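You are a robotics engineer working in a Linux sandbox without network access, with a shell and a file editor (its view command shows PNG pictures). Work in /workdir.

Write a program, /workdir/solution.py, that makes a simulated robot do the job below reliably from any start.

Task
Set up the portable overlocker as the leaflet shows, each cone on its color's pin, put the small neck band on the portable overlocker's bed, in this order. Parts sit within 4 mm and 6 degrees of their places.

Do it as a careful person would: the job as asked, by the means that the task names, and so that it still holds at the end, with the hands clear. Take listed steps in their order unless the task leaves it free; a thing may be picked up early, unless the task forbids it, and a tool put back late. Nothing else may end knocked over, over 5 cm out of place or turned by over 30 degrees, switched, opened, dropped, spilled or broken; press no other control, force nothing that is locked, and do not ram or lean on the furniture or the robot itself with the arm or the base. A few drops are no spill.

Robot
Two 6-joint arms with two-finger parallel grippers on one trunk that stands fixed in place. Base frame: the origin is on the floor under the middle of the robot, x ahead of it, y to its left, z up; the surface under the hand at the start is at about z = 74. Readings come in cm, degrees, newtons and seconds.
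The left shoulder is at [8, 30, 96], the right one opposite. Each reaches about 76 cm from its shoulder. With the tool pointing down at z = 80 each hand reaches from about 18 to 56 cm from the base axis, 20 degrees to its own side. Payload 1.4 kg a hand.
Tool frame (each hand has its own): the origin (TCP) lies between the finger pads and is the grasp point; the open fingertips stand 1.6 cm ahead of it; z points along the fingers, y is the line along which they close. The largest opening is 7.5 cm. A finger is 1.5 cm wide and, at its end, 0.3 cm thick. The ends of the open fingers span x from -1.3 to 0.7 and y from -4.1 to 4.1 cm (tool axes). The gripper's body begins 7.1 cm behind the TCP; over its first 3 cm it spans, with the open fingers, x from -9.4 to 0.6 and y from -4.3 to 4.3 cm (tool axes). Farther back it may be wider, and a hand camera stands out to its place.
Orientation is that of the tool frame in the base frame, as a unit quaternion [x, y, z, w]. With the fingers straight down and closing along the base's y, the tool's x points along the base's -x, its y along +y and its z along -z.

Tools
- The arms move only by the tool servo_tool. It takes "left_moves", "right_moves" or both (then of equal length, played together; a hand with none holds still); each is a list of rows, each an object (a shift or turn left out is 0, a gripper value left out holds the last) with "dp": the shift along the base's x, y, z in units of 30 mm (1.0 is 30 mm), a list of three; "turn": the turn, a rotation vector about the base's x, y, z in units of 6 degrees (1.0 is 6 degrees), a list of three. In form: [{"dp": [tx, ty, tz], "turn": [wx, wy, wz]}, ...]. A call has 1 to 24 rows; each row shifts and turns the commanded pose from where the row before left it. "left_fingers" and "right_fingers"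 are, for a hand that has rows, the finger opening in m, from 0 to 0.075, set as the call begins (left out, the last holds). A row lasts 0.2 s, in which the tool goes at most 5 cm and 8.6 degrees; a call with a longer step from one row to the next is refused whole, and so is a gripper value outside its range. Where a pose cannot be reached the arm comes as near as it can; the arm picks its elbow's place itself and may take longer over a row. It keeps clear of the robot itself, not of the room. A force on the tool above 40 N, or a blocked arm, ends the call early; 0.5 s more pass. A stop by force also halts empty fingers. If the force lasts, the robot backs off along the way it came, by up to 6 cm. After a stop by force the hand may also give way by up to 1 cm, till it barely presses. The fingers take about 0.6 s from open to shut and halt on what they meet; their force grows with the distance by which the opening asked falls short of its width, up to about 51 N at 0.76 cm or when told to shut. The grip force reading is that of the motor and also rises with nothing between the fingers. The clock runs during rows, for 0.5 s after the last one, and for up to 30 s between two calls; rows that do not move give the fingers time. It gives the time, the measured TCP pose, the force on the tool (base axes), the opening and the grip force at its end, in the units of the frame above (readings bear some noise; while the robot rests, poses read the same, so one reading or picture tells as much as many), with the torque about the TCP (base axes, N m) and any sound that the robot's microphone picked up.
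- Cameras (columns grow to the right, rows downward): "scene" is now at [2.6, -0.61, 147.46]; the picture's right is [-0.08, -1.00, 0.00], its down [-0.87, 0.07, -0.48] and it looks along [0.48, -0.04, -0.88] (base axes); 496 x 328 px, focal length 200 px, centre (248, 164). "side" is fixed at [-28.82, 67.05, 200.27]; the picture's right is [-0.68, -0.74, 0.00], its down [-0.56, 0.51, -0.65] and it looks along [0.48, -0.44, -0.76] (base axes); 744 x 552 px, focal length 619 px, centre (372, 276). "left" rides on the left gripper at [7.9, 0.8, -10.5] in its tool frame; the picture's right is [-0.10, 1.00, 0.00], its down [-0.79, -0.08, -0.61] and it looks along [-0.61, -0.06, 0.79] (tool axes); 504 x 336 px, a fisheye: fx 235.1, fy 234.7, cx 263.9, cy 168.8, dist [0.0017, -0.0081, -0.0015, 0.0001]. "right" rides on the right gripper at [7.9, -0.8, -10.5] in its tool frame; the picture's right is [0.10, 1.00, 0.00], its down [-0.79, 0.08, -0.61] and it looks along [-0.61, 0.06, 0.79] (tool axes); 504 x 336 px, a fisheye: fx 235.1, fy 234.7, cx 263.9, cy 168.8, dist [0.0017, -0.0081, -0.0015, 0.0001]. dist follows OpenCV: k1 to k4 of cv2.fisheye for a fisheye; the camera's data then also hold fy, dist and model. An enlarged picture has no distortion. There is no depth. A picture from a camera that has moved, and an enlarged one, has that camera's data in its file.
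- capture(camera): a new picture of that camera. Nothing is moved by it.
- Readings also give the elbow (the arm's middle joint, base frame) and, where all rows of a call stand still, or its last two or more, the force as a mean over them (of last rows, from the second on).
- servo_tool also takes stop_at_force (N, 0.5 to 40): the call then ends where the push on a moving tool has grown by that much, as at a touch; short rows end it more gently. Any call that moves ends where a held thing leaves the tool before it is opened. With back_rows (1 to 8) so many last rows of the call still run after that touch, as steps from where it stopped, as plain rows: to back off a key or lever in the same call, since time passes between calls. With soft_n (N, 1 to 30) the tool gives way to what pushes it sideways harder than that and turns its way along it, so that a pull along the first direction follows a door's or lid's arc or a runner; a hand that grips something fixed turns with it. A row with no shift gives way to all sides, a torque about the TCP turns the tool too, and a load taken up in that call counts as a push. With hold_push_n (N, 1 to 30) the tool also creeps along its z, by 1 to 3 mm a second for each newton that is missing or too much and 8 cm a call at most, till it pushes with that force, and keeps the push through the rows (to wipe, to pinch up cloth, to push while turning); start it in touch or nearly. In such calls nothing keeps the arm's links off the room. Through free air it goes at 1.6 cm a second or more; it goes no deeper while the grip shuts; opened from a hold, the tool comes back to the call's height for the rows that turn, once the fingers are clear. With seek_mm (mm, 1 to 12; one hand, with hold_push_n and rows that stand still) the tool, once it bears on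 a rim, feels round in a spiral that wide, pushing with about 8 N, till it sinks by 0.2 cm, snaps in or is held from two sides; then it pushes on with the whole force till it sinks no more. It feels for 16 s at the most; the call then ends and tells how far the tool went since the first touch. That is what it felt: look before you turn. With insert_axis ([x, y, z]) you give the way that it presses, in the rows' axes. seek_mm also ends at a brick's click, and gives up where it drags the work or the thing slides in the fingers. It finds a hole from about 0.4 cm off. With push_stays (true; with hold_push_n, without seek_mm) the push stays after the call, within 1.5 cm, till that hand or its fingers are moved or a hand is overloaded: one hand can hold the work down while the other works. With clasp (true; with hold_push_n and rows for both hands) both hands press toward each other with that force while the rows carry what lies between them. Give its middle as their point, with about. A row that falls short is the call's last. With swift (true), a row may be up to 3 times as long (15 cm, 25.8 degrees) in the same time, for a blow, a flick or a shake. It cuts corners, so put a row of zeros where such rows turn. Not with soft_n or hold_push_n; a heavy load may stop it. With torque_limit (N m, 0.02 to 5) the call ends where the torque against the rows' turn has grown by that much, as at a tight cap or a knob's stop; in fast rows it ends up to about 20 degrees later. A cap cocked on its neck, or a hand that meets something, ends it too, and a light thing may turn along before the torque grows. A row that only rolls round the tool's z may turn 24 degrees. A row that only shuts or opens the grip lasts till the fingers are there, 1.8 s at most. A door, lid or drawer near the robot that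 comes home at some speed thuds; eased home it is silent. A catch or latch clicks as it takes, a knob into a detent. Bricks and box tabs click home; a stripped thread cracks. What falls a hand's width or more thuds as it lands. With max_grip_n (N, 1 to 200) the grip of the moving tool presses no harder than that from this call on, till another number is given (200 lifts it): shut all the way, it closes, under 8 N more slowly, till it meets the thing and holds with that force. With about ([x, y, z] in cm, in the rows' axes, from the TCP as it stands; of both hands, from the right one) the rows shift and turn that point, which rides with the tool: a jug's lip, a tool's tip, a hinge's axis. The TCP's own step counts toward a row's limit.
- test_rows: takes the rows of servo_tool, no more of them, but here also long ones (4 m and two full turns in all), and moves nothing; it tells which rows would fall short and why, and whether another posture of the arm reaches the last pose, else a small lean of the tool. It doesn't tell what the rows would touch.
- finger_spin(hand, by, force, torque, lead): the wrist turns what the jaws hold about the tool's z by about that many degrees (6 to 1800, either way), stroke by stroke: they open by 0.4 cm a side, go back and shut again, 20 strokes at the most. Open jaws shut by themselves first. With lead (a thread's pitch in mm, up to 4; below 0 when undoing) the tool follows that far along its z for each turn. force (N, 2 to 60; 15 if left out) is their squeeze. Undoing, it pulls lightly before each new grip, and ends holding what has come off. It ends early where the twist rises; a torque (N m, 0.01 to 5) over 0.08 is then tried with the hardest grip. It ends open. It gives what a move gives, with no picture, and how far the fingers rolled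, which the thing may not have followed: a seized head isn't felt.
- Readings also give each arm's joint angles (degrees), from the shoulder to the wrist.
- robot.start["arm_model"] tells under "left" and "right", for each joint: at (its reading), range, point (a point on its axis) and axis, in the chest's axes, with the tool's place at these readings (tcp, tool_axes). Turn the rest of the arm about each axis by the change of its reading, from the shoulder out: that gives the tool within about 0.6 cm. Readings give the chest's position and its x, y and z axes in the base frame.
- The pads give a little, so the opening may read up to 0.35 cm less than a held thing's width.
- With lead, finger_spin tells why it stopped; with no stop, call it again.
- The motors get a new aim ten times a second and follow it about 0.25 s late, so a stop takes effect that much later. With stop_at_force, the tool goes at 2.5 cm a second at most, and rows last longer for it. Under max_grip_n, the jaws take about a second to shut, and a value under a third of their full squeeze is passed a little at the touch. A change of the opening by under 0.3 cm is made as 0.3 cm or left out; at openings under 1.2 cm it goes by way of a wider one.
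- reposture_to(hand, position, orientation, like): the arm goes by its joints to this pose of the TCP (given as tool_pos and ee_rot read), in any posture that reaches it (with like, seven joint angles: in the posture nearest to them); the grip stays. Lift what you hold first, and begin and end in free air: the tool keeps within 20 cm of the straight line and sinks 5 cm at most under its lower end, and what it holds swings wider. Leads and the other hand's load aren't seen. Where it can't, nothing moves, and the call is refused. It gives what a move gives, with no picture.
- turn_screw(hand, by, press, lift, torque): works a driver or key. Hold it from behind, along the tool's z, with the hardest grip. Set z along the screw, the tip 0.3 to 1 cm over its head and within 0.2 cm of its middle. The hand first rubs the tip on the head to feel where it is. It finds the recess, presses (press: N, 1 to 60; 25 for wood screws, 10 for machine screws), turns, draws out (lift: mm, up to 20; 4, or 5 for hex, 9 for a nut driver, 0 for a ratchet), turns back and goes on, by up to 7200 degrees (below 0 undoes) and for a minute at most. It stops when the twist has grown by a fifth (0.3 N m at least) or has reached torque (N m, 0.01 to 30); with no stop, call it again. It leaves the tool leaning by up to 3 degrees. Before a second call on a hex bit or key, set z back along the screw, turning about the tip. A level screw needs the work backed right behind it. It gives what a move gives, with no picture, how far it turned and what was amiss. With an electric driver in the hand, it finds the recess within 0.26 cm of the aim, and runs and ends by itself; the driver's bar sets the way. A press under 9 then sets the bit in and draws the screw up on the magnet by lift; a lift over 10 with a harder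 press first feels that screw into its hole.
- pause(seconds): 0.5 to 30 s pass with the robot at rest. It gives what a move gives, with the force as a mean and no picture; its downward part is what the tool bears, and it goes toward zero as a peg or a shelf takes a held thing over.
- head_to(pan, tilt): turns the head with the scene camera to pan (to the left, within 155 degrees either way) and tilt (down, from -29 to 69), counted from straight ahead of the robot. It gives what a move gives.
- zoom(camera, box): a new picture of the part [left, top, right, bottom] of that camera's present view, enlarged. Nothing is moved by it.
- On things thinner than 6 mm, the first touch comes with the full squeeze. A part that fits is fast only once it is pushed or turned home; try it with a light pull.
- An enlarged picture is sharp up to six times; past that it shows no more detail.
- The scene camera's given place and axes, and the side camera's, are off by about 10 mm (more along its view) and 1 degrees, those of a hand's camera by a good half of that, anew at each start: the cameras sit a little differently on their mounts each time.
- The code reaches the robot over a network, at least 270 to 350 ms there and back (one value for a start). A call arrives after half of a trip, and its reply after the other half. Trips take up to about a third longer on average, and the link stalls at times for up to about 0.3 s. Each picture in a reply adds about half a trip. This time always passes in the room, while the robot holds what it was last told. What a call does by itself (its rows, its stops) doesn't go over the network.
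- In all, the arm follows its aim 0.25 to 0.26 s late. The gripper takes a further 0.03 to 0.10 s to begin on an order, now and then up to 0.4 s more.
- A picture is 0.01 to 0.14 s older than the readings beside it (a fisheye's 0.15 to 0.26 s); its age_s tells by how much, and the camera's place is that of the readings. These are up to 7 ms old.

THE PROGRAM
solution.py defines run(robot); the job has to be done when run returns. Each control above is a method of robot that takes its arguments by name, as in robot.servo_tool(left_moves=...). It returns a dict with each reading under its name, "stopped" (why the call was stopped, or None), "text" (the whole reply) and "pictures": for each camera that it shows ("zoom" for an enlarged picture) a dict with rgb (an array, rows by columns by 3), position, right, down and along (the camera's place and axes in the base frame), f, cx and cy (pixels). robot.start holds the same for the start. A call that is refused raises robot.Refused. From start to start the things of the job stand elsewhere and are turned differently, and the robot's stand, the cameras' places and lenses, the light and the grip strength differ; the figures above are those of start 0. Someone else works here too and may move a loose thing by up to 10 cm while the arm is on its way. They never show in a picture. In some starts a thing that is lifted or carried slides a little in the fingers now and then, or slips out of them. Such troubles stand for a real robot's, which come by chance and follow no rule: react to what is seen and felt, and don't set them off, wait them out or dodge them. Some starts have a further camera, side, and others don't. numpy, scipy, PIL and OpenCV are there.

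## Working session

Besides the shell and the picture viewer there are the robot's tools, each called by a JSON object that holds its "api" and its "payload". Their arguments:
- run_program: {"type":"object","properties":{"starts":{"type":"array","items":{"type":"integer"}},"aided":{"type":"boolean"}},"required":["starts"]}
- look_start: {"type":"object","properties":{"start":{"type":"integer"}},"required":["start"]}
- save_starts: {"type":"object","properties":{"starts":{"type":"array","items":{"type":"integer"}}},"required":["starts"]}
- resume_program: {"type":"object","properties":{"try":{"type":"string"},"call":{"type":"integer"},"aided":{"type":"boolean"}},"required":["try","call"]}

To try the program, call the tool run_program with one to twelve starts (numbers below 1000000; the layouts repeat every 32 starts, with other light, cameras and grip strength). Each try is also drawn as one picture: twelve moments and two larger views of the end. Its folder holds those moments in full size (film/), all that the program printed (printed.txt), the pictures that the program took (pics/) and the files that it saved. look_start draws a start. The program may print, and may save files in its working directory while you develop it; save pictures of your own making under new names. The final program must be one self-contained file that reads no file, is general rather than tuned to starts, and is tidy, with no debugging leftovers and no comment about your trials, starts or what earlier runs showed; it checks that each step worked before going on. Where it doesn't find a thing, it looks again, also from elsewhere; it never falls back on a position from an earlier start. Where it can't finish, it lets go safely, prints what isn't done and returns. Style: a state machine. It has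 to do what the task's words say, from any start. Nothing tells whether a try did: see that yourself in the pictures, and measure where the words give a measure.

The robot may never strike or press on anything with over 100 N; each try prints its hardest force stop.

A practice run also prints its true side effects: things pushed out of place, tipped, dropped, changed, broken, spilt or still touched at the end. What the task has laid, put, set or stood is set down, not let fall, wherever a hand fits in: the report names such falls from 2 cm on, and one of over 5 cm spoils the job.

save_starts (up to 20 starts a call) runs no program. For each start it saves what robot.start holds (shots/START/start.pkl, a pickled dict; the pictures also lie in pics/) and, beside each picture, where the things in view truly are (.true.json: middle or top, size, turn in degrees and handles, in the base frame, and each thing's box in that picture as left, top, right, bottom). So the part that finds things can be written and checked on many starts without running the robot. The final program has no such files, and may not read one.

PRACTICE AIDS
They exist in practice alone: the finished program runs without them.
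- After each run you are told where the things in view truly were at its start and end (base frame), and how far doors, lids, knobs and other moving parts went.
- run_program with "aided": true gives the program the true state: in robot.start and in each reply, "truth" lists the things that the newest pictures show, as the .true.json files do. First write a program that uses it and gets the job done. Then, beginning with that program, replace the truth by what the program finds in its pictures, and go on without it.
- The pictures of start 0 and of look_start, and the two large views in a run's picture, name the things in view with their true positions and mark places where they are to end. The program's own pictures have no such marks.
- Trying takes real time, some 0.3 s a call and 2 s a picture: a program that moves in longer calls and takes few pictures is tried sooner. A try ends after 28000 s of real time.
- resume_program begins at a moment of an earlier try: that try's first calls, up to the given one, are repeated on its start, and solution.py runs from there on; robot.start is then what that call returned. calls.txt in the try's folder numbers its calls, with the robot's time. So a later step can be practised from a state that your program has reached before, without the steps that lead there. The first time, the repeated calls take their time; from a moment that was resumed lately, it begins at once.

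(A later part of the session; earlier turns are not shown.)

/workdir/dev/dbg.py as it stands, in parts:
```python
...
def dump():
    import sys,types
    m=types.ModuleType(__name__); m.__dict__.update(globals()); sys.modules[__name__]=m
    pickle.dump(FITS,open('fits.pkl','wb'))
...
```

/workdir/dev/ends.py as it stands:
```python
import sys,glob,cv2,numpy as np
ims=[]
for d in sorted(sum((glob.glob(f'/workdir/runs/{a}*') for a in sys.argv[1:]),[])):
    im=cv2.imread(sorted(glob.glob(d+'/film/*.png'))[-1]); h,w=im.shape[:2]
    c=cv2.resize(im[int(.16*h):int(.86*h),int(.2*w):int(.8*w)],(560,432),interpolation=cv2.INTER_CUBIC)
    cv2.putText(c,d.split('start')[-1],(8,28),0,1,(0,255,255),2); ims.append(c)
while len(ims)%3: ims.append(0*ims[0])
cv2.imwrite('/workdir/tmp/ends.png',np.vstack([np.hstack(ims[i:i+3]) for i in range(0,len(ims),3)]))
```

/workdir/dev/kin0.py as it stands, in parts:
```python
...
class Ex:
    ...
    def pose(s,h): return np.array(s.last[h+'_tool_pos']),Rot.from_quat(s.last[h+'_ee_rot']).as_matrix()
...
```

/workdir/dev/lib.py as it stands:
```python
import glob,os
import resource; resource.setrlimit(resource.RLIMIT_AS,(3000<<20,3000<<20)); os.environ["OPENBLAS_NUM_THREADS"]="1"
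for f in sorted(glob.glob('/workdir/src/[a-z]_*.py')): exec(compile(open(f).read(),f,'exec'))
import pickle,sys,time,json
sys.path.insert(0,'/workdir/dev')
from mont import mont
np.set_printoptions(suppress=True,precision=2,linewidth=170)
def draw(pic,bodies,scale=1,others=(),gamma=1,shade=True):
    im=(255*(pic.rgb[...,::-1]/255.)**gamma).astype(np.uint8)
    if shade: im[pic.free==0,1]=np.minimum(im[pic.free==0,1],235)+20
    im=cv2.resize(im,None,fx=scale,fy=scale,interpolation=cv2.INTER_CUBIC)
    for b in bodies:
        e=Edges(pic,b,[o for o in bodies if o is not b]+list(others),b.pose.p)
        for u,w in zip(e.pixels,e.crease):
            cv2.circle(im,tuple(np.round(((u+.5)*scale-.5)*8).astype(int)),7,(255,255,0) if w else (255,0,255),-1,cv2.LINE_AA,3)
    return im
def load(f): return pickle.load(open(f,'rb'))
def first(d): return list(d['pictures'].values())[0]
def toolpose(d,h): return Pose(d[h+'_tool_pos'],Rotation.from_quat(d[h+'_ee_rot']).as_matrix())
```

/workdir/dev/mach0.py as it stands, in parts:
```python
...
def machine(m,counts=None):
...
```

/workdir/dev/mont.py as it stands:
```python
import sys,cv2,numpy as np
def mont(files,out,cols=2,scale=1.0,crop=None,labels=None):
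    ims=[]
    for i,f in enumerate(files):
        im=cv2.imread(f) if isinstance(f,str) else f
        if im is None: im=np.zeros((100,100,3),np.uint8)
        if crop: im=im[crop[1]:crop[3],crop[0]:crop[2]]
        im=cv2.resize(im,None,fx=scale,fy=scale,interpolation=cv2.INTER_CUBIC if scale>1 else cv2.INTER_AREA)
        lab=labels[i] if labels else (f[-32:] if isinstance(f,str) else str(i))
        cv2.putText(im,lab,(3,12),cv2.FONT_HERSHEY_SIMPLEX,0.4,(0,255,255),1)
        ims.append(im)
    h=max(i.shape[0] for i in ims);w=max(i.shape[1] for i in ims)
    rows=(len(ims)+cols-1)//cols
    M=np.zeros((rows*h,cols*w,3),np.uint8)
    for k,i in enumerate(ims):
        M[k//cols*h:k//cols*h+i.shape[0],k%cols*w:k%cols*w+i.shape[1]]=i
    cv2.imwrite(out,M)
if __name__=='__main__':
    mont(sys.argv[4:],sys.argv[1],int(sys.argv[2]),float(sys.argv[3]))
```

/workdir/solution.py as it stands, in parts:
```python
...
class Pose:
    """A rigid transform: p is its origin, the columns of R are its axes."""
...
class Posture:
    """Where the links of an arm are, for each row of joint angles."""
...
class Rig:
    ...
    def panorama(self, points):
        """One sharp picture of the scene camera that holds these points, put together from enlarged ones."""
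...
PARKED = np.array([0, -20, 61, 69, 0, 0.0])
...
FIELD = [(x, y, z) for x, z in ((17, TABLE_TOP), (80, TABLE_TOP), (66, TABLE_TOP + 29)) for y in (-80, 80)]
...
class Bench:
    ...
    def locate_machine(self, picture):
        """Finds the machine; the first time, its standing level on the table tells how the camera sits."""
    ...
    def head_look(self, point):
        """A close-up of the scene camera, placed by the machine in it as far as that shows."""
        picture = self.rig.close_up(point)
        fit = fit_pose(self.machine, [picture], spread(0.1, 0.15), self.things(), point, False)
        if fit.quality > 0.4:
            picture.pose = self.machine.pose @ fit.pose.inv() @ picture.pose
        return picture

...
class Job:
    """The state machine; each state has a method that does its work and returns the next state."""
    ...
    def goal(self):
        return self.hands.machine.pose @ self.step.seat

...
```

View /workdir/tmp/ends.png

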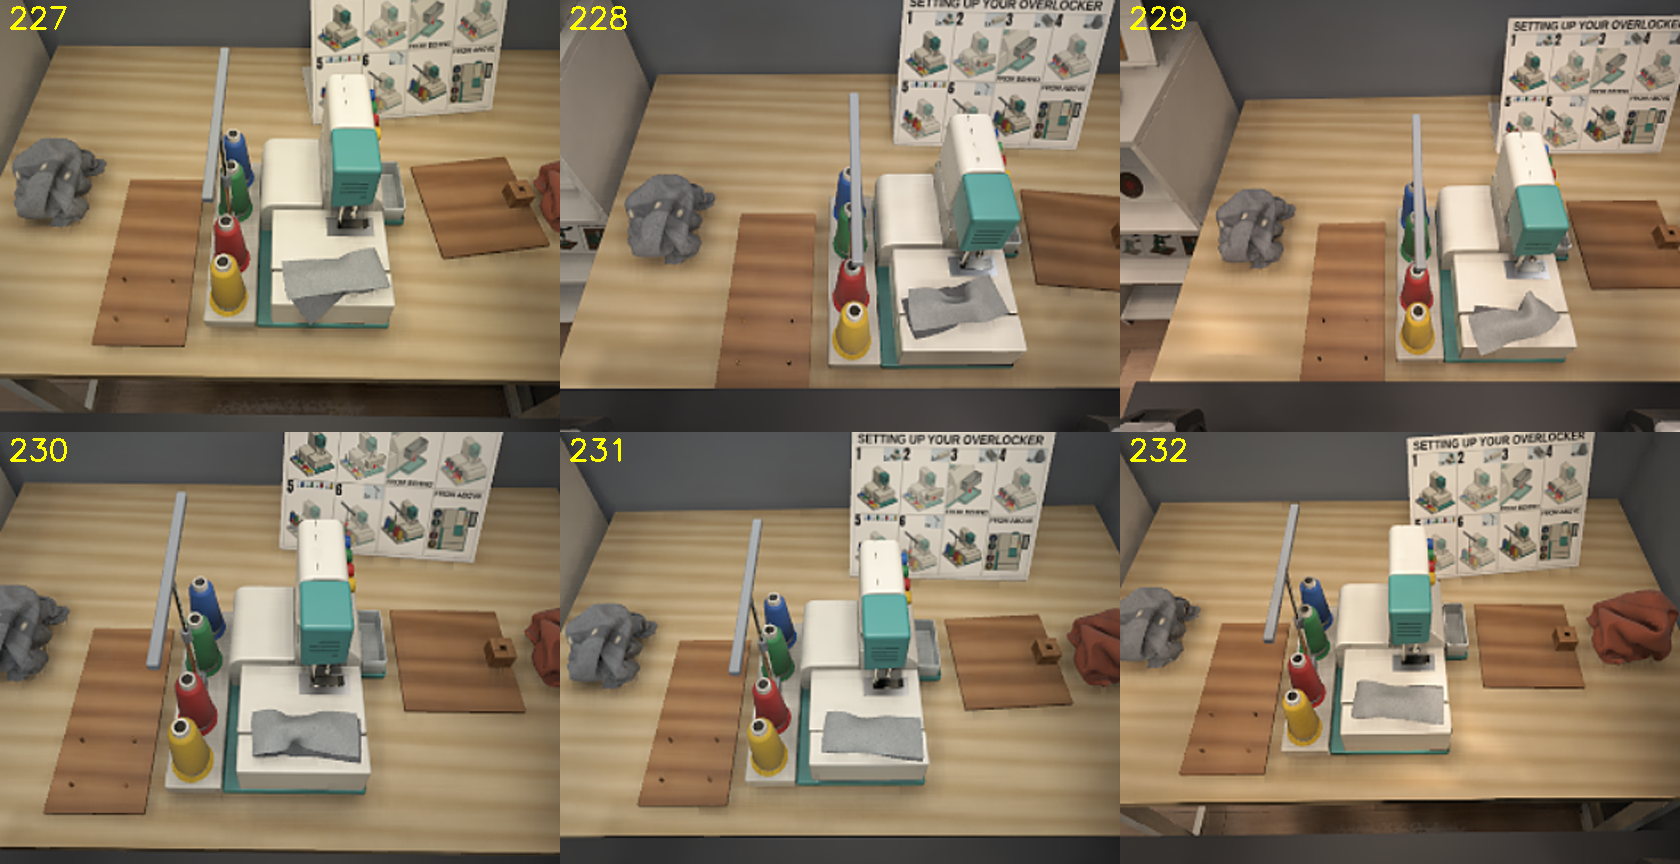

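{"api": "run_program", "payload": {"starts": [233,234,235,236,237,238]}}

```text
start 233: the program ran to its end; ended at 1074 s after 620 calls; force stops 0; side effects: none; picture: runs/086_start233/film.png
truly, at the start (base frame, cm): cone holder middle [22.5, 37.8, 76.5], turned 90.0 degrees; thread cone middle [57.1, 36.5, 79.6], turned -113.0 degrees; cone holder middle [22.5, 29.2, 76.5], turned 90.0 degrees; thread cone middle [37.5, 38.0, 80.4], turned 90.0 degrees; cone holder middle [27.2, 46.3, 75.7], turned 73.0 degrees; thread cone middle [46.5, 38.0, 80.4], turned 90.0 degrees; cone holder middle [29.5, 29.2, 76.5], turned 90.0 degrees; thread cone middle [37.5, 29.0, 80.4], turned 90.0 degrees; thread tree middle [48.6, -37.2, 89.0], turned 2.0 degrees; bed extension middle [48.0, -22.3, 78.4], turned -88.0 degrees; trim catcher middle [48.3, -30.5, 76.8], turned 2.0 degrees; small neck band middle [26.5, -24.3, 74.2], its own corners [[23.0, -32.2, 74.1], [29.6, -32.3, 74.1], [29.9, -32.2, 74.2], [23.3, -32.2, 74.3]], 55% lying open; portable overlocker's bed top [26.7, 1.7, 83.5], turned 0.0 degrees; cone board middle [35.0, 33.5, 75.1], turned -90.0 degrees; fittings board middle [48.3, -29.5, 76.0], turned -88.0 degrees; orange shorts middle [47.5, -49.5, 78.2], its own corners (two of the hem, then the upper outer ends) [[42.7, -46.7, 74.1], [46.1, -55.1, 74.1], [51.3, -51.9, 74.4], [51.2, -47.0, 74.1]], the middle of its top edge [54.9, -47.5, 74.2], 19% lying open
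truly, at the end (base frame, cm): cone holder middle [25.6, 18.7, 79.2], turned 40.0 degrees; thread cone middle [25.6, 18.6, 83.5], turned -153.0 degrees; cone holder middle [32.6, 18.7, 79.2], turned 121.0 degrees; thread cone middle [32.5, 18.8, 83.5], turned 52.0 degrees; cone holder middle [43.0, 18.7, 79.2], turned 34.0 degrees; thread cone middle [42.9, 18.6, 83.5], turned 60.0 degrees; cone holder middle [50.0, 18.6, 79.2], turned 30.0 degrees; thread cone middle [50.0, 18.6, 83.5], turned 71.0 degrees; thread tree middle [38.0, 18.7, 91.7], turned 0.0 degrees; bed extension middle [24.5, 1.6, 79.8], turned 0.0 degrees; trim catcher middle [47.4, -11.2, 77.2], turned -180.0 degrees; small neck band middle [24.9, 1.0, 84.0], its own corners [[22.2, -7.0, 83.6], [28.8, -6.4, 83.7], [29.2, -6.1, 83.8], [22.6, -7.1, 83.8]], 53% lying open; portable overlocker's bed top [26.7, 1.7, 83.5], turned 0.0 degrees
setback: the hand did not get to the cone holder
setback: the hand met something at the cone holder
all done

start 234: the program ran to its end; ended at 1161 s after 709 calls; force stops 0; side effects: none; picture: runs/086_start234/film.png
truly, at the start (base frame, cm): cone holder middle [32.5, 27.8, 76.5], turned 90.0 degrees; thread cone middle [66.7, 22.1, 79.6], turned 160.0 degrees; cone holder middle [32.5, 19.2, 76.5], turned 90.0 degrees; thread cone middle [47.5, 28.0, 80.4], turned 90.0 degrees; cone holder middle [35.0, 36.8, 75.7], turned 87.0 degrees; thread cone middle [55.0, 18.3, 80.4], turned -24.0 degrees; cone holder middle [39.5, 19.2, 76.5], turned 90.0 degrees; thread cone middle [46.9, 20.1, 80.4], turned 179.0 degrees; thread tree middle [55.5, -46.8, 89.0], turned 1.0 degrees; bed extension middle [55.2, -31.8, 78.4],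 turned -89.0 degrees; trim catcher middle [55.4, -40.0, 76.8], turned 1.0 degrees; small neck band middle [36.5, -34.3, 74.2], its own corners [[33.0, -42.2, 74.1], [39.6, -42.3, 74.1], [39.9, -42.2, 74.2], [33.3, -42.2, 74.3]], 55% lying open; portable overlocker's bed top [36.7, -8.3, 83.5], turned 0.0 degrees; cone board middle [45.0, 23.5, 75.1], turned -90.0 degrees; grey cardigan middle [59.5, 45.9, 76.8], its own corners (two of the hem, then the upper outer ends) [[60.3, 53.3, 74.3], [66.5, 38.0, 74.3], [59.4, 40.4, 74.5], [53.8, 46.1, 74.2]], the middle of its top edge [65.3, 48.6, 74.2], 16% lying open; orange shorts middle [57.5, -59.5, 78.2], its own corners (two of the hem, then the upper outer ends) [[52.7, -56.7, 74.1], [56.1, -65.1, 74.1], [61.3, -61.9, 74.4], [61.2, -57.0, 74.1]], the middle of its top edge [64.9, -57.5, 74.2], 19% lying open
truly, at the end (base frame, cm): cone holder middle [42.6, 8.7, 79.2], turned 71.0 degrees; thread cone middle [35.5, 8.6, 83.5], turned 132.0 degrees; cone holder middle [35.5, 8.7, 79.2], turned 100.0 degrees; thread cone middle [42.5, 8.6, 83.5], turned 70.0 degrees; cone holder middle [52.9, 8.7, 79.2], turned 57.0 degrees; thread cone middle [53.0, 8.6, 83.5], turned -40.0 degrees; cone holder middle [59.9, 8.7, 79.2], turned 90.0 degrees; thread cone middle [59.8, 8.7, 83.5], turned 175.0 degrees; thread tree middle [47.7, 8.7, 91.7], turned 0.0 degrees; bed extension middle [34.6, -8.3, 79.8], turned 0.0 degrees; trim catcher middle [57.4, -21.2, 77.2], turned 0.0 degrees; small neck band middle [33.9, -8.5, 83.7], its own corners [[35.9, -0.2, 83.6], [29.6, -1.2, 82.7], [29.3, -1.7, 82.7], [35.4, -0.1, 83.8]], 55% lying open; portable overlocker's bed top [36.7, -8.3, 83.5], turned 0.0 degrees
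setback: the left arm did not arrive
setback: the left arm did not arrive
setback: the left arm did not arrive
all done

start 235: the program ran to its end; ended at 1015 s after 579 calls; force stops 0; side effects: none; picture: runs/086_start235/film.png
truly, at the start (base frame, cm): cone holder middle [32.5, 27.8, 76.5], turned 90.0 degrees; thread cone middle [55.9, 21.0, 80.4], turned 121.0 degrees; cone holder middle [32.5, 19.2, 76.5], turned 90.0 degrees; thread cone middle [48.0, 31.0, 80.4], turned 113.0 degrees; cone holder middle [38.4, 36.8, 75.7], turned 49.0 degrees; thread cone middle [66.1, 28.1, 79.6], turned 22.0 degrees; cone holder middle [39.5, 19.2, 76.5], turned 90.0 degrees; thread cone middle [47.5, 19.0, 80.4], turned 90.0 degrees; thread tree middle [59.0, -45.7, 89.0], turned 12.0 degrees; bed extension middle [57.1, -30.6, 78.4], turned 95.0 degrees; trim catcher middle [57.6, -39.1, 76.8], turned 12.0 degrees; small neck band middle [36.5, -34.3, 74.2], its own corners [[33.0, -42.2, 74.1], [39.6, -42.3, 74.1], [39.9, -42.2, 74.2], [33.3, -42.2, 74.3]], 55% lying open; portable overlocker's bed top [36.7, -8.3, 83.5], turned 0.0 degrees; cone board middle [45.0, 23.5, 75.1], turned -90.0 degrees; fittings board middle [57.4, -38.1, 76.0], turned -78.0 degrees; grey cardigan middle [59.5, 45.9, 76.8], its own corners (two of the hem, then the upper outer ends) [[60.3, 53.3, 74.3], [66.5, 38.0, 74.3], [59.4, 40.4, 74.5], [53.8, 46.1, 74.2]], the middle of its top edge [65.3, 48.6, 74.2], 16% lying open
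truly, at the end (base frame, cm): cone holder middle [42.5, 8.7, 79.2], turned 80.0 degrees; thread cone middle [35.6, 8.5, 83.5], turned 92.0 degrees; cone holder middle [35.6, 8.7, 79.2], turned 87.0 degrees; thread cone middle [42.5, 8.6, 83.5], turned 79.0 degrees; cone holder middle [53.0, 8.7, 79.2], turned 22.0 degrees; thread cone middle [53.1, 8.6, 83.5], turned -24.0 degrees; cone holder middle [60.0, 8.7, 79.2], turned 100.0 degrees; thread cone middle [60.1, 8.7, 83.5], turned 90.0 degrees; thread tree middle [47.8, 8.7, 91.7], turned 0.0 degrees; bed extension middle [34.7, -8.4, 79.8], turned -180.0 degrees; trim catcher middle [57.4, -21.1, 77.2], turned 1.0 degrees; small neck band middle [36.7, -8.6, 84.2], its own corners [[39.1, -1.0, 83.9], [32.5, -1.4, 83.6], [31.6, -2.0, 83.5], [37.9, -0.3, 83.8]], 53% lying open; portable overlocker's bed top [36.7, -8.3, 83.5], turned 0.0 degrees
all done

start 236: the program ran to its end; ended at 1429 s after 909 calls; force stops 0; side effects: none; picture: runs/086_start236/film.png
truly, at the start (base frame, cm): cone holder middle [22.5, 37.8, 76.5], turned 90.0 degrees; thread cone middle [46.5, 29.0, 80.4], turned 90.0 degrees; cone holder middle [22.5, 29.2, 76.5], turned 90.0 degrees; thread cone middle [37.5, 38.0, 80.4], turned 90.0 degrees; cone holder middle [31.3, 46.1, 75.7], turned -119.0 degrees; thread cone middle [59.5, 37.3, 76.3], turned 108.0 degrees; cone holder middle [29.5, 29.2, 76.5], turned 90.0 degrees; thread cone middle [38.1, 30.4, 80.4], turned 84.0 degrees; thread tree middle [48.2, -35.8, 89.0], turned 4.0 degrees; bed extension middle [47.3, -20.9, 78.4], turned -86.0 degrees; trim catcher middle [47.8, -29.1, 76.8], turned 4.0 degrees; small neck band middle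 [26.5, -24.3, 74.2], its own corners [[23.0, -32.2, 74.1], [29.6, -32.3, 74.1], [29.9, -32.2, 74.2], [23.3, -32.2, 74.3]], 55% lying open; portable overlocker's bed top [51.5, -9.8, 83.5], turned 89.0 degrees; fittings board middle [47.7, -28.1, 76.0], turned -86.0 degrees; grey cardigan middle [49.5, 55.9, 76.8], its own corners (two of the hem, then the upper outer ends) [[50.3, 63.3, 74.3], [56.5, 48.0, 74.3], [49.4, 50.4, 74.5], [43.8, 56.1, 74.2]], the middle of its top edge [55.3, 58.6, 74.2], 16% lying open; cone board middle [35.0, 33.5, 75.1], turned -90.0 degrees
truly, at the end (base frame, cm): cone holder middle [34.4, -10.8, 79.2], turned -60.0 degrees; thread cone middle [34.6, -10.8, 83.5], turned 35.0 degrees; cone holder middle [34.6, -3.7, 79.2], turned 8.0 degrees; thread cone middle [34.7, -3.7, 83.5], turned 23.0 degrees; cone holder middle [34.9, 13.7, 79.2], turned -179.0 degrees; thread cone middle [34.6, 6.6, 83.5], turned 89.0 degrees; cone holder middle [34.7, 6.7, 79.2], turned -10.0 degrees; thread cone middle [35.0, 13.5, 83.5], turned 47.0 degrees; thread tree middle [34.6, 1.5, 91.7], turned 89.0 degrees; bed extension middle [51.5, -12.0, 79.8], turned -91.0 degrees; trim catcher middle [64.6, 10.7, 77.2], turned -91.0 degrees; small neck band middle [51.3, -9.2, 84.2], its own corners [[43.7, -5.6, 83.6], [43.4, -12.2, 83.6], [43.6, -12.3, 83.7], [43.8, -5.7, 83.8]], 48% lying open; portable overlocker's bed top [51.5, -9.8, 83.5], turned 89.0 degrees
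setback: the left arm did not arrive
all done

start 237: the program ran to its end; ended at 1138 s after 657 calls; force stops 0; side effects: none; picture: runs/086_start237/film.png
truly, at the start (base frame, cm): cone holder middle [27.5, 32.8, 76.5], turned 90.0 degrees; thread cone middle [61.5, 28.6, 79.6], turned -153.0 degrees; cone holder middle [27.5, 24.2, 76.5], turned 90.0 degrees; thread cone middle [42.5, 33.0, 80.4], turned 90.0 degrees; cone holder middle [35.1, 37.0, 76.3], turned -147.0 degrees; thread cone middle [52.5, 28.7, 80.4], turned -84.0 degrees; cone holder middle [34.5, 24.2, 76.5], turned 90.0 degrees; thread cone middle [42.5, 24.0, 80.4], turned 90.0 degrees; thread tree middle [51.8, -41.9, 89.0], turned 7.0 degrees; bed extension middle [50.0, -27.1, 78.4], turned -83.0 degrees; trim catcher middle [51.0, -35.2, 76.8], turned 7.0 degrees; small neck band middle [31.5, -29.3, 74.2], its own corners [[28.0, -37.2, 74.1], [34.6, -37.3, 74.1], [34.9, -37.2, 74.2], [28.3, -37.2, 74.3]], 55% lying open; portable overlocker's bed top [31.7, -3.3, 83.5], turned 0.0 degrees; cone board middle [40.0, 28.5, 75.1], turned -90.0 degrees; fittings board middle [50.9, -34.2, 76.0], turned -83.0 degrees; grey cardigan middle [54.5, 50.9, 76.8], its own corners (two of the hem, then the upper outer ends) [[55.3, 58.3, 74.3], [61.5, 43.0, 74.3], [54.4, 45.4, 74.5], [48.8, 51.1, 74.2]], the middle of its top edge [60.3, 53.6, 74.2], 16% lying open
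truly, at the end (base frame, cm): cone holder middle [30.6, 13.7, 79.2], turned 45.0 degrees; thread cone middle [30.7, 13.6, 83.5], turned 178.0 degrees; cone holder middle [37.6, 13.7, 79.2], turned 90.0 degrees; thread cone middle [37.7, 13.7, 83.5], turned 55.0 degrees; cone holder middle [55.0, 13.7, 79.2], turned 139.0 degrees; thread cone middle [48.0, 13.6, 83.5], turned -104.0 degrees; cone holder middle [47.9, 13.6, 79.2], turned 80.0 degrees; thread cone middle [55.0, 13.6, 83.5], turned 81.0 degrees; thread tree middle [42.6, 13.7, 91.7], turned 0.0 degrees; bed extension middle [29.5, -3.4, 79.8], turned 0.0 degrees; trim catcher middle [52.4, -16.2, 77.2], turned 180.0 degrees; small neck band middle [31.9, -3.9, 84.4], its own corners [[28.6, -11.6, 83.6], [35.2, -11.5, 83.6], [34.8, -11.0, 83.8], [28.2, -11.3, 83.6]], 48% lying open; portable overlocker's bed top [31.7, -3.3, 83.5], turned 0.0 degrees
all done

start 238: the program ran to its end; ended at 1150 s after 669 calls; force stops 0; side effects: none; picture: runs/086_start238/film.png
truly, at the start (base frame, cm): cone holder middle [22.5, 27.8, 76.5], turned 90.0 degrees; thread cone middle [46.5, 19.0, 80.4], turned 90.0 degrees; cone holder middle [22.5, 19.2, 76.5], turned 90.0 degrees; thread cone middle [44.0, 39.3, 77.4], turned -2.0 degrees; cone holder middle [35.3, 36.5, 75.7], turned -31.0 degrees; thread cone middle [56.9, 22.7, 79.6], turned -139.0 degrees; cone holder middle [29.5, 19.2, 76.5], turned 90.0 degrees; thread cone middle [37.3, 22.9, 80.4], turned 135.0 degrees; thread tree middle [47.6, -45.7, 89.0], turned 7.0 degrees; bed extension middle [45.9, -30.8, 78.4], turned -83.0 degrees; trim catcher middle [46.9, -39.0, 76.8], turned 7.0 degrees; small neck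 band middle [26.5, -34.3, 74.2], its own corners [[23.0, -42.2, 74.1], [29.6, -42.3, 74.1], [29.9, -42.2, 74.2], [23.3, -42.2, 74.3]], 55% lying open; portable overlocker's bed top [26.7, -8.3, 83.5], turned 0.0 degrees; cone board middle [35.0, 23.5, 75.1], turned -90.0 degrees; orange shorts middle [47.5, -59.5, 78.2], its own corners (two of the hem, then the upper outer ends) [[42.7, -56.7, 74.1], [46.1, -65.1, 74.1], [51.3, -61.9, 74.4], [51.2, -57.0, 74.1]], the middle of its top edge [54.9, -57.5, 74.2], 19% lying open; grey cardigan middle [49.4, 46.1, 76.6], its own corners (two of the hem, then the upper outer ends) [[50.3, 53.3, 74.3], [56.5, 38.0, 74.3], [49.2, 40.6, 74.5], [43.9, 46.2, 74.3]], the middle of its top edge [55.4, 48.6, 74.2], 16% lying open
truly, at the end (base frame, cm): cone holder middle [25.5, 8.6, 79.2], turned 50.0 degrees; thread cone middle [25.4, 8.5, 83.5], turned 60.0 degrees; cone holder middle [32.5, 8.7, 79.2], turned 138.0 degrees; thread cone middle [32.7, 8.8, 83.5], turned -135.0 degrees; cone holder middle [50.0, 8.7, 79.2], turned -65.0 degrees; thread cone middle [42.9, 8.6, 83.5], turned -154.0 degrees; cone holder middle [43.0, 8.7, 79.2], turned 115.0 degrees; thread cone middle [49.9, 8.6, 83.5], turned 116.0 degrees; thread tree middle [37.7, 8.7, 91.7], turned 0.0 degrees; bed extension middle [24.6, -8.3, 79.8], turned 0.0 degrees; trim catcher middle [47.4, -21.2, 77.2], turned 0.0 degrees; small neck band middle [26.7, -8.3, 84.1], its own corners [[29.1, -0.6, 83.6], [22.5, -1.2, 83.6], [22.0, -1.5, 83.6], [28.3, -0.1, 83.7]], 53% lying open; portable overlocker's bed top [26.7, -8.3, 83.5], turned 0.0 degrees
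setback: the trim catcher is not where it was
setback: the hand met something at the red cone
all done
```

```bash
cd /workdir && python dev/ends.py 086; ls runs/085_start228/pics | grep -E "left.png|scene.png" | awk -F_ '$1>140 && $1<290' | tr '\n' ' '
```

```text
185_scene.png 194_left.png 197_left.png 202_left.png 204_left.png 208_left.png 210_left.png 212_left.png 222_left.png 225_scene.png 234_left.png 236_left.png 243_scene.png 268_scene.png 277_left.png 280_left.png 283_left.png 288_left.png 
```

View /workdir/tmp/ends.png

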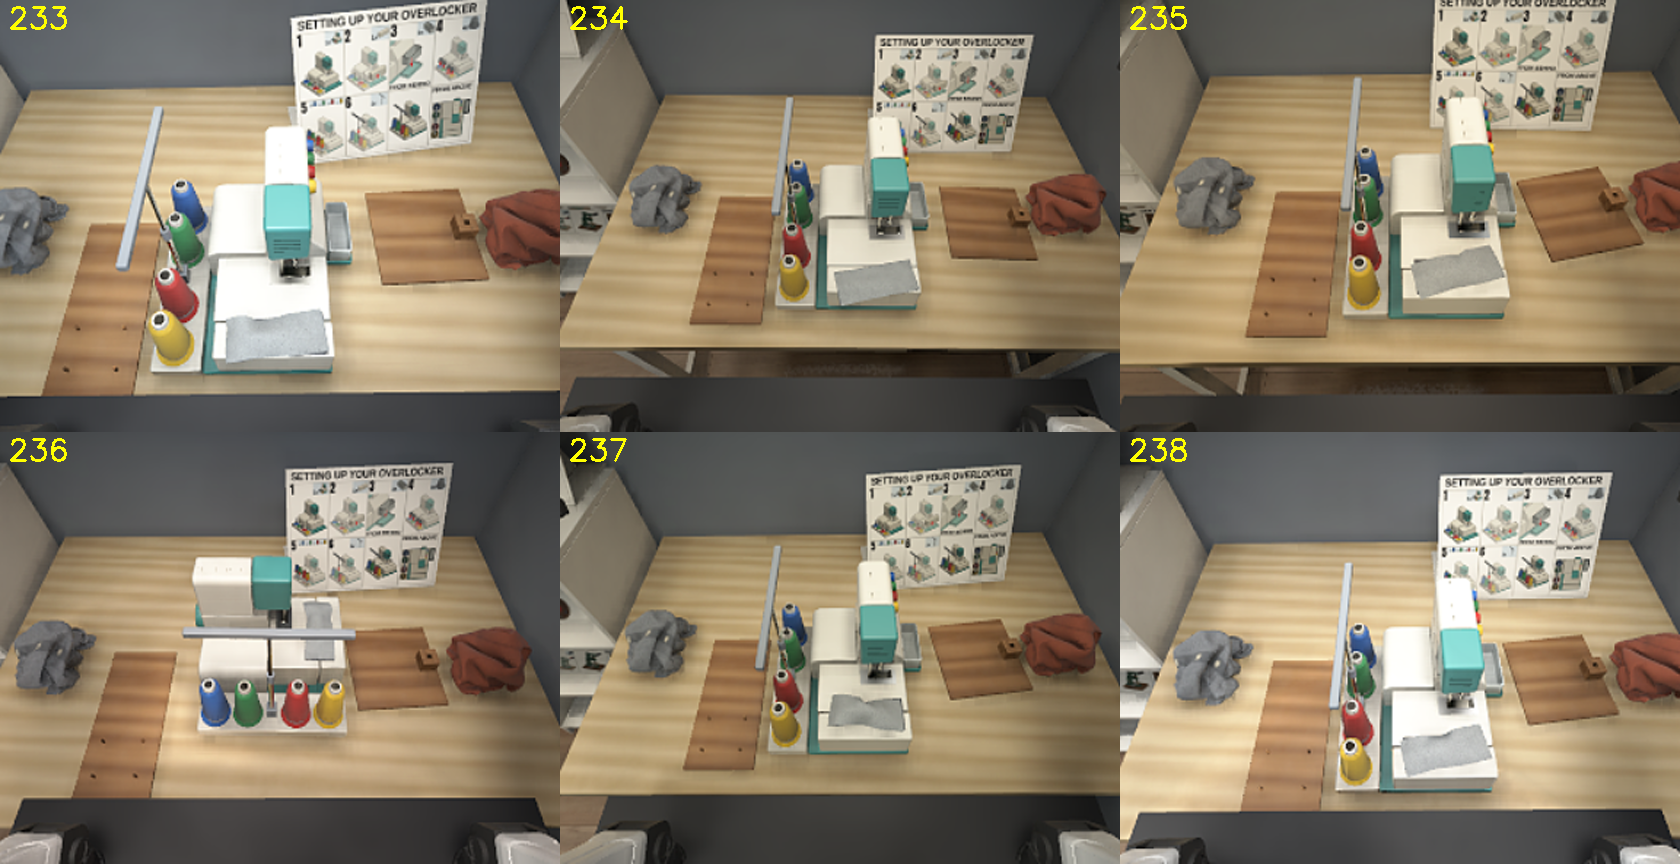

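```bash
cd /workdir && for s in 086_start234 086_start233 085_start227 086_start238; do ls runs/$s/pics | grep -E "(left|right).png" | tail -4 | sed "s|^|runs/$s/pics/|"; ls runs/$s/pics | grep png | tail -8 | head -1 | sed "s|^|runs/$s/pics/|"; done > tmp/l.txt; python dev/mont.py tmp/m.png 5 0.75 $(cat tmp/l.txt); tail -32 runs/086_start234/calls.txt | tr '\n' ';'; sed -n 1603,1760p solution.py
```

```text
678 1103.6 s pause;679 1103.9 s capture;680 1105.7 s servo_tool;681 1110.5 s servo_tool;682 1113.3 s servo_tool;683 1117.1 s servo_tool;684 1119.5 s servo_tool;685 1119.8 s capture;686 1121.2 s pause;687 1121.5 s capture;688 1126.8 s servo_tool;689 1131.6 s servo_tool;690 1131.8 s capture;691 1133.3 s pause;692 1133.6 s capture;693 1134.9 s servo_tool;694 1136.0 s servo_tool;695 1137.1 s servo_tool;696 1138.2 s servo_tool;697 1143.8 s servo_tool;698 1148.4 s servo_tool;699 1150.2 s servo_tool;700 1152.3 s servo_tool;701 1157.6 s servo_tool;702 1157.8 s zoom;703 1158.4 s capture;704 1158.9 s zoom;705 1159.3 s zoom;706 1159.7 s zoom;707 1160.1 s zoom;708 1160.5 s zoom;709 1161.0 s zoom;STILL = {'dp': [0, 0, 0]}
MAX_ROWS = 24
GUARD = 25  # N; a force that the joints' friction does not feign
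CREEP = 0.04  # cm a row for each newton of push
PANORAMA_SCALE = 3


class Setback(Exception):
    """A step did not work as planned."""


def row_of(twist):
    return {'dp': [float(v) / 3 for v in twist[:3]], 'turn': [float(v) / 6 for v in twist[3:]]}


def exposed_like(whole, tile):
    """The pixels of an enlarged picture, made as bright as they are in the whole one."""
    rgb, scale = np.asarray(tile['rgb'], np.float32), tile['f'] / whole.f[0]
    warp = np.c_[scale * np.eye(2), np.array([tile['cx'], tile['cy']]) - 0.5 - scale * whole.c]
    model = cv2.warpAffine(whole.image, warp, rgb.shape[1::-1], borderMode=cv2.BORDER_REPLICATE)
    wanted, present = (cv2.GaussianBlur(image.mean(2), (0, 0), 25) + 1 for image in (model, rgb))
    return np.clip(rgb * (wanted / present)[..., None], 0, 255).astype(np.uint8)


class Arm(Reach):
    """An arm with its gripper and camera."""

    def __init__(self, rig, name, side):
        super().__init__(side)
        self.rig, self.name, self.joints = rig, name, None
        self.note(rig.robot.start)
        self.mount = self.given_mount = self.reading.inv() @ Picture(rig.robot.start['pictures'][name]).given
        self.white, self.calibrated = None, False
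        self.exit = None  # the pose to which the hand draws back from close quarters

    def note(self, reply):
        """Takes over the readings; what was learnt of the last posture fades as the arm leaves it."""
        turn = Rotation.from_quat(reply[self.name + '_ee_rot']).as_matrix()
        self.reading = Pose(reply[self.name + '_tool_pos'], turn)
        self.opening = reply[self.name + '_opening']
        before, self.joints = self.joints, joints_for(self.side, self.reading.p, self.reading.R)[0][0]
        if before is not None and norm(self.joints - before) > 0.15:
            fading = np.ones(len(self.errors))
            fading[-6:] = 0.97 * np.exp(-norm(self.joints - before) / 30)
            self.errors = self.errors * fading
            self.doubt = self.doubt * np.outer(fading, fading) + np.diag(1 - fading ** 2)

    @property
    def modes(self):
        return Posture(self.side, self.joints).error_modes()[0]

    @property
    def tool(self):
        return self.reading.moved(self.modes @ self.errors)

    def bodies(self):
        """The hand, and the links with the camera, where they are now."""
        centres, radii = self.balls(self.joints, self.opening)
        chosen = np.r_[:len(LINK_RADII), -5:0]
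        return [Body(hand_shapes(round(self.opening, 1)), self.tool), Body([Balls(centres[0, chosen], radii[chosen])])]

    def send(self, rows, opening=None, **options):
        if opening is not None:
            options[self.name + '_fingers'] = float(np.clip(opening, 0, MAX_OPENING)) / 100
        return self.rig.call('servo_tool', **{self.name + '_moves': rows}, **options)

    def fingers(self, opening, **options):
        return self.send([STILL] * 3, opening, **options)

    def follow(self, path, speed):
        """Runs along joint waypoints at about speed cm a row, slower at ends and bends; tells if the hand arrived."""
        fine = np.vstack([a + np.outer(np.arange(50) / 50, b - a) for a, b in zip(path, path[1:])] + [path[-1]])
        posture = Posture(self.side, fine)
        turns = np.linalg.norm(spin_of(posture.R[1:] @ posture.R[:-1].transpose(0, 2, 1)), axis=1)
        shifts, bending = np.linalg.norm(np.diff(posture.p, axis=0), axis=1), np.abs(np.diff(fine[:, :3], axis=0)).max(1)
        steps = np.max([shifts, turns / 2, bending / 1.8], axis=0) / speed
        done = np.cumsum(steps) - steps / 2
        legs = np.diff(posture.p[::50], axis=0)
        bends = [done[50 * k] for k in range(1, len(legs)) if angle_between(legs[k - 1], legs[k]) > 40]
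        steps = steps / np.clip(np.sqrt(np.abs(done[:, None] - [0, *bends, steps.sum()]).min(1) / 1.5), 0.35, 1)
        clock = np.r_[0, np.cumsum(steps)]
        ticks = np.linspace(0, clock[-1], int(clock[-1]) + 2)[1:]
        posture = Posture(self.side, np.array([np.interp(ticks, clock, column) for column in fine.T]).T)
        poses = [Pose(p, R) for p, R in zip(posture.p, posture.R)]
        for batch in np.array_split(np.arange(len(poses)), -(-len(poses) // MAX_ROWS)):
            stops = [self.reading] + [poses[k] for k in batch]
            reply = self.send([row_of(a.twist_to(b)) for a, b in zip(stops, stops[1:])])
            miss = self.reading.twist_to(stops[-1])
            if reply['stopped']:
                reached = np.argmin([norm(pose.p - self.reading.p) for pose in stops])
                self.exit = stops[max(reached - 3, 0)].moved(self.modes @ self.errors)
            if reply['stopped'] or norm(miss[:3]) > 1.5 or norm(miss[3:]) > 4:
                return False
        return True

    def posture_for(self, target):
        """The joint readings at which the true tool is at the target."""
        joints, room = self.joints_to(target.p[None], target.R[None])
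        if room[0] < -2:
            raise Setback('out of reach of the %s arm' % self.name)
        return joints[0]

    def twist_to(self, target):
        """The change of the reading that brings the true tool to the target."""
        posture = Posture(self.side, self.posture_for(target))
        return self.reading.twist_to(Pose(posture.p[0], posture.R[0]))

    def glide(self, target, speed=1.5, **options):
        """Goes straight to the target at speed cm a row."""
        twist = self.twist_to(target)
        count = min(int(max(norm(twist[:3]), norm(twist[3:]) / 2.5) / speed) + 1, MAX_ROWS)
        return self.send([row_of(twist / count)] * count, **options)

    def settle(self, target):
        """Glides to the target, and again while the hand lies off; tells if it got there."""
        for _ in range(3):
            if self.glide(target, stop_at_force=GUARD)['stopped']:
                return False
            if norm(self.tool.p - target.p) < 0.2:
                break
        return norm(self.tool.p - target.p) < 0.7

    def creep(self, depth, push):
        """Sinks till the hand bears on something with this push, or by about depth."""
        floor, sunk = self.tool.p[2] - depth, np.inf
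        while sunk > 0.1 and self.tool.p[2] > floor:
            before = self.tool.p[2]
            count = int(np.clip((before - floor) / (CREEP * push), 6, MAX_ROWS))
            self.send([STILL] * count, hold_push_n=push, insert_axis=[0, 0, -1])
            sunk = before - self.tool.p[2]

    def picture(self):
        """A picture of the hand's camera, taken when the arm has come to rest."""
        place = self.reading(self.given_mount.p)
        for _ in range(4):
            picture = Picture(self.rig.call('capture', camera=self.name)['pictures'][self.name], self.white)
            if norm(picture.given.p - place) < 0.08:
                break
            place = picture.given.p
            self.rig.call('pause', seconds=0.5)
        picture.blockers = [self.bodies()[0], *self.rig.other(self).bodies()]
        self.place(picture)
        return picture

    def close_up(self, picture, point, half):
        """An enlargement round a point of the picture that was just taken."""
        centre = np.clip(picture.project(point), half, np.array(picture.free.shape[::-1]) - half)
        enlarged = Picture(self.rig.enlarged(self.name, centre - half, 2 * half), picture.white)
        enlarged.blockers = list(picture.blockers)
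        self.place(enlarged)
        return enlarged

    def place(self, picture):
        """Gives a picture that was taken in the present posture its true place."""
        picture.pose = (picture.given @ self.given_mount.inv()).moved(self.modes @ self.errors) @ self.mount
        picture.blockers[0] = self.bodies()[0]

    def find_mount(self, picture):
```

View /workdir/tmp/m.png

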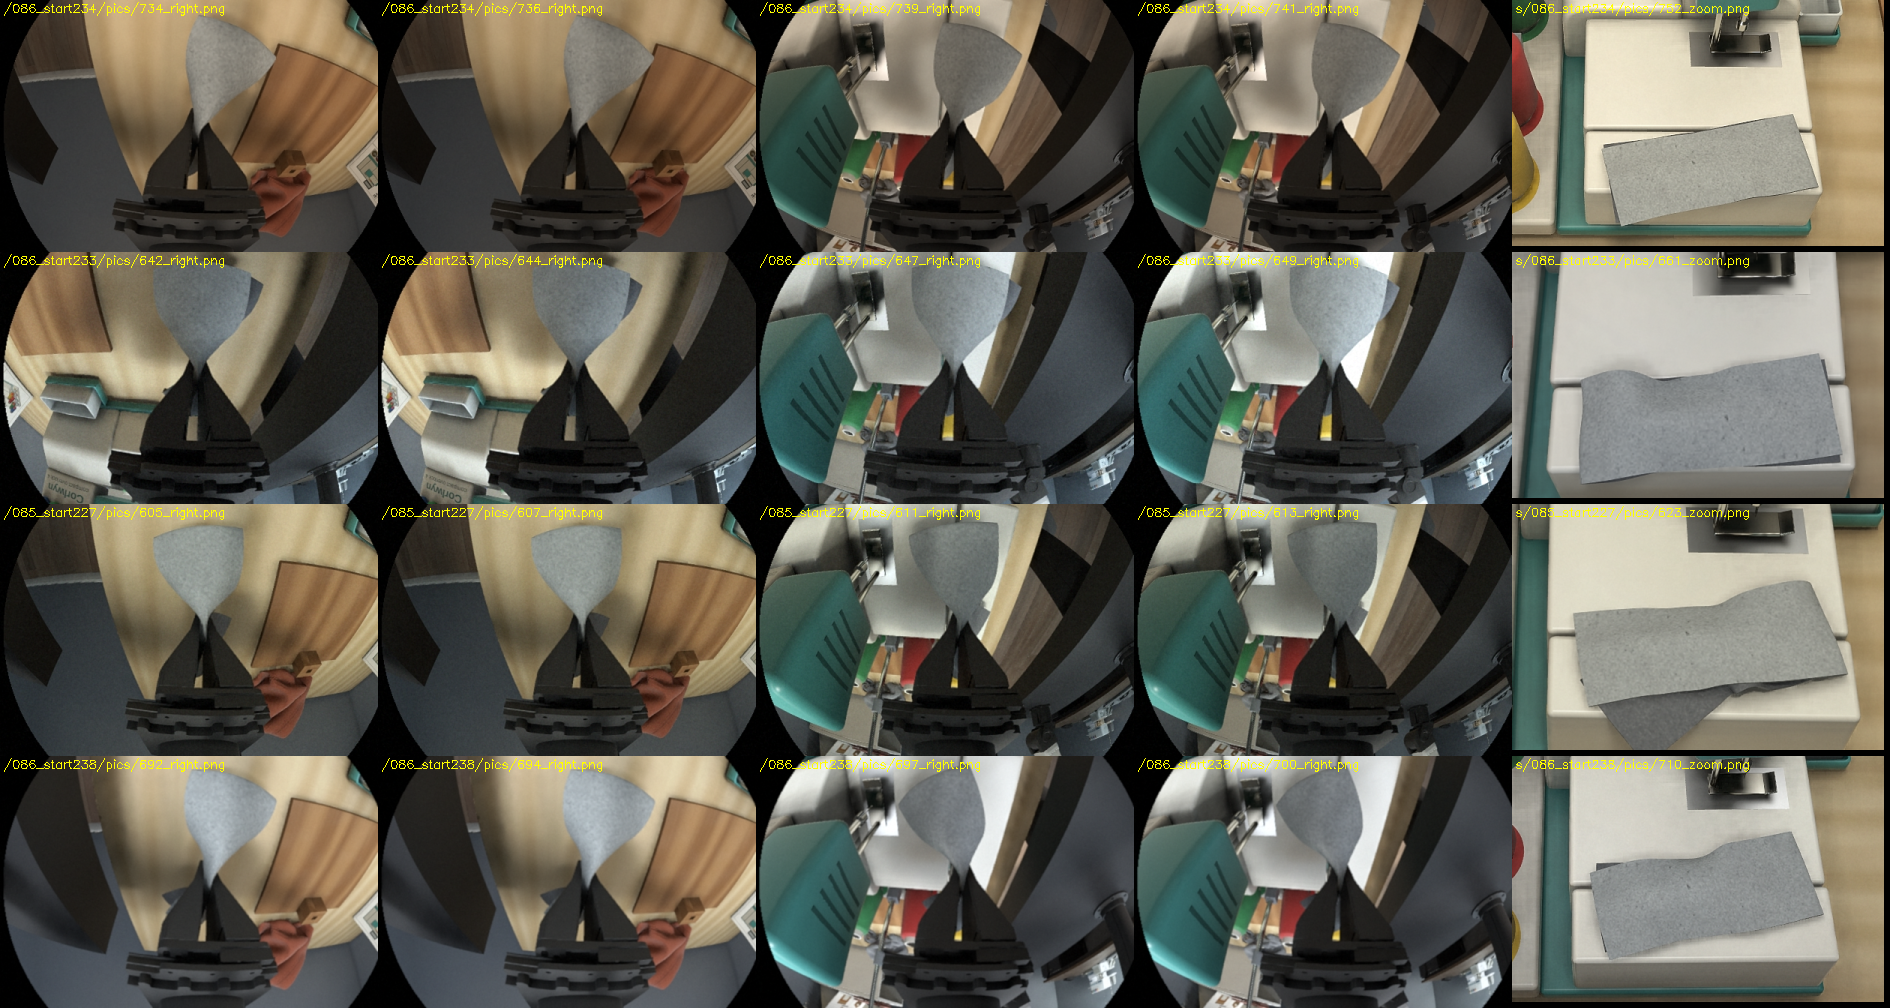

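```bash
cd /workdir && cat > tmp/bfit.py <<'EOF'
exec(open('/workdir/dev/lib.py').read())
def pic(f):
    d=json.load(open(f[:-3]+'json')); d['rgb']=cv2.imread(f)[...,::-1].copy(); return d
def prep(d):
    st=load('/workdir/shots/0/start.pkl')
    class Fake:
        start=st
        class Refused(Exception): pass
    job=Job(Fake); b=job.hands
    files=sorted(glob.glob(d+'/pics/*.png'),key=lambda p:int(os.path.basename(p).split('_')[0]))
    def feed(k):
        it=iter(files[k:])
        b.rig.robot.capture=lambda camera:{'pictures':{'scene':pic(next(it))}}
        b.rig.robot.zoom=lambda camera,box:{'pictures':{'zoom':pic(next(it))}}
    for arm in job.arms: arm.joints=PARKED.copy(); P=Posture(arm.side,PARKED); arm.reading=Pose(P.p[0],P.R[0])
    sc=[i for i,p in enumerate(files) if p.endswith('scene.png')]
    feed(sc[1]); b.locate_machine(b.rig.panorama(FIELD))
    for s,p in zip(job.steps[:-1],b.parts): s.part=p; p.seat=s.seat; p.pose=b.machine.pose@s.seat
    feed(sc[-1]-1); job.step=job.steps[-1]
    picture=b.head_look(job.goal.p)
    return job,picture
if __name__=='__main__':
    out=[]
    for d in sys.argv[2:]:
        job,picture=prep(d); b=job.hands
        out.append((d,picture.rgb,picture.__dict__|{'blockers':[],'classes':{}},b.machine.pose))
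    pickle.dump([(d,{k:(v.p,v.R) if isinstance(v,Pose) else v for k,v in dd.items()},(M.p,M.R)) for d,_,dd,M in out],open(sys.argv[1],'wb'))
EOF
nproc; (python tmp/bfit.py tmp/b1.pkl runs/08[12]_start* &  python tmp/bfit.py tmp/b2.pkl runs/08[34]_start* & python tmp/bfit.py tmp/b3.pkl runs/08[56]_start* ; wait); ls -la tmp/b?.pkl; sed -n 1072,1296p solution.py | grep -n "class Site" -A60
```

```text
2
-rw-r--r-- 1 agent agent 54674875 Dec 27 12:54 tmp/b1.pkl
-rw-r--r-- 1 agent agent 54674875 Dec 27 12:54 tmp/b2.pkl
-rw-r--r-- 1 agent agent 54674875 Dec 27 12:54 tmp/b3.pkl
61:class Site:
62-    """A tool pose at a part, with the way by which the open hand comes or leaves."""
63-
64-    def __init__(self, tool, way, cost):
65-        self.tool, self.way, self.cost = tool, way, cost
66-
67-
68-APPROACH = 7.0
69-
70-
71-def best_site(reach, kind, grasp, pose, rise, obstacles, leaving):
72-    """The best way to have the grasp on a part at this pose, such that it can rise by so much in the hand."""
73-    frames = pose.R @ kind.symmetries
74-    p, R = pose.p + frames @ grasp.pose.p, frames @ grasp.pose.R
75-    if joints_for(reach.side, p, R)[1].max() < -8:
76-        return None
77-    joints, room = reach.joints_to(p, R)
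78-    raised, raised_room = reach.joints_to(p + rise * Z, R)
79-    room = np.minimum(room, raised_room)
80-    keep = np.flatnonzero(room > 1)
81-    if not len(keep):
82-        return None
83-    part, swept = kind.body.at(pose), [Body(kind.play, pose)] if leaving and grasp.shy else []
84-    gap = reach.clearance(joints[keep], grasp.opening, obstacles, part=part)
85-    keep, gap = keep[gap > 0.1], gap[gap > 0.1]
86-    if not len(keep):
87-        return None
88-    p, R, joints, raised, room = p[keep], R[keep], joints[keep], raised[keep], room[keep]
89-    for share in (0.3, 0.65, 1.0):
90-        gap = np.minimum(gap, reach.clearance(joints + share * (raised - joints), grasp.width, obstacles) - 0.2 * share)
91-    strain = 0.6 * (joints[:, 4] / 80) ** 2 + 0.3 * (joints[:, 5] / 110) ** 2 + 0.8 * ramp(raised[:, 2], 52, 30) ** 2
92-    best = None
93-    for way in (-R[:, :, 2], unit(Z - R[:, :, 2]), np.tile(Z, (len(p), 1))):
94-        away_room = reach.joints_to(p + APPROACH * way, R)[1]
95-        least = gap
96-        for share in (0.15, 0.35, 0.65, 1.0):
97-            along = reach.joints_to(p + share * APPROACH * way, R)[0]
98-            least = np.minimum(least, reach.clearance(along, grasp.opening, obstacles + swept, part=part) - 0.3 * share)
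99-        slack = np.minimum(room, away_room)
100-        cost = strain + 3 * ramp(least, 1.3, 0.1) ** 2 + 0.3 * ramp(least, FAR, 0) + 2 * ramp(slack, 14, 1) ** 2
101-        cost[(least < 0.1) | (slack < 1)] = np.inf
102-        k = cost.argmin()
103-        if cost[k] < (best.cost if best else np.inf):
104-            best = Site(Pose(p[k], R[k]), APPROACH * way[k], cost[k])
105-    return best
106-
107-
108-class Hold:
109-    """An arm's grasp on a part at one site; without a site the part is in the hand already."""
110-
111-    def __init__(self, arm, grasp, site, cost):
112-        self.arm, self.grasp, self.site, self.cost = arm, grasp, site, cost
113-
114-    def body(self):
115-        """The arm as it stands at the site."""
116-        joints = self.arm.joints_to(self.site.tool.p[None], self.site.tool.R[None])[0]
117-        return self.arm.body(joints, self.grasp.opening)
118-
119-
120-class Leg:
121-    """What is done in one grasp: the part is taken by the pick and brought to the target, at the place.
```

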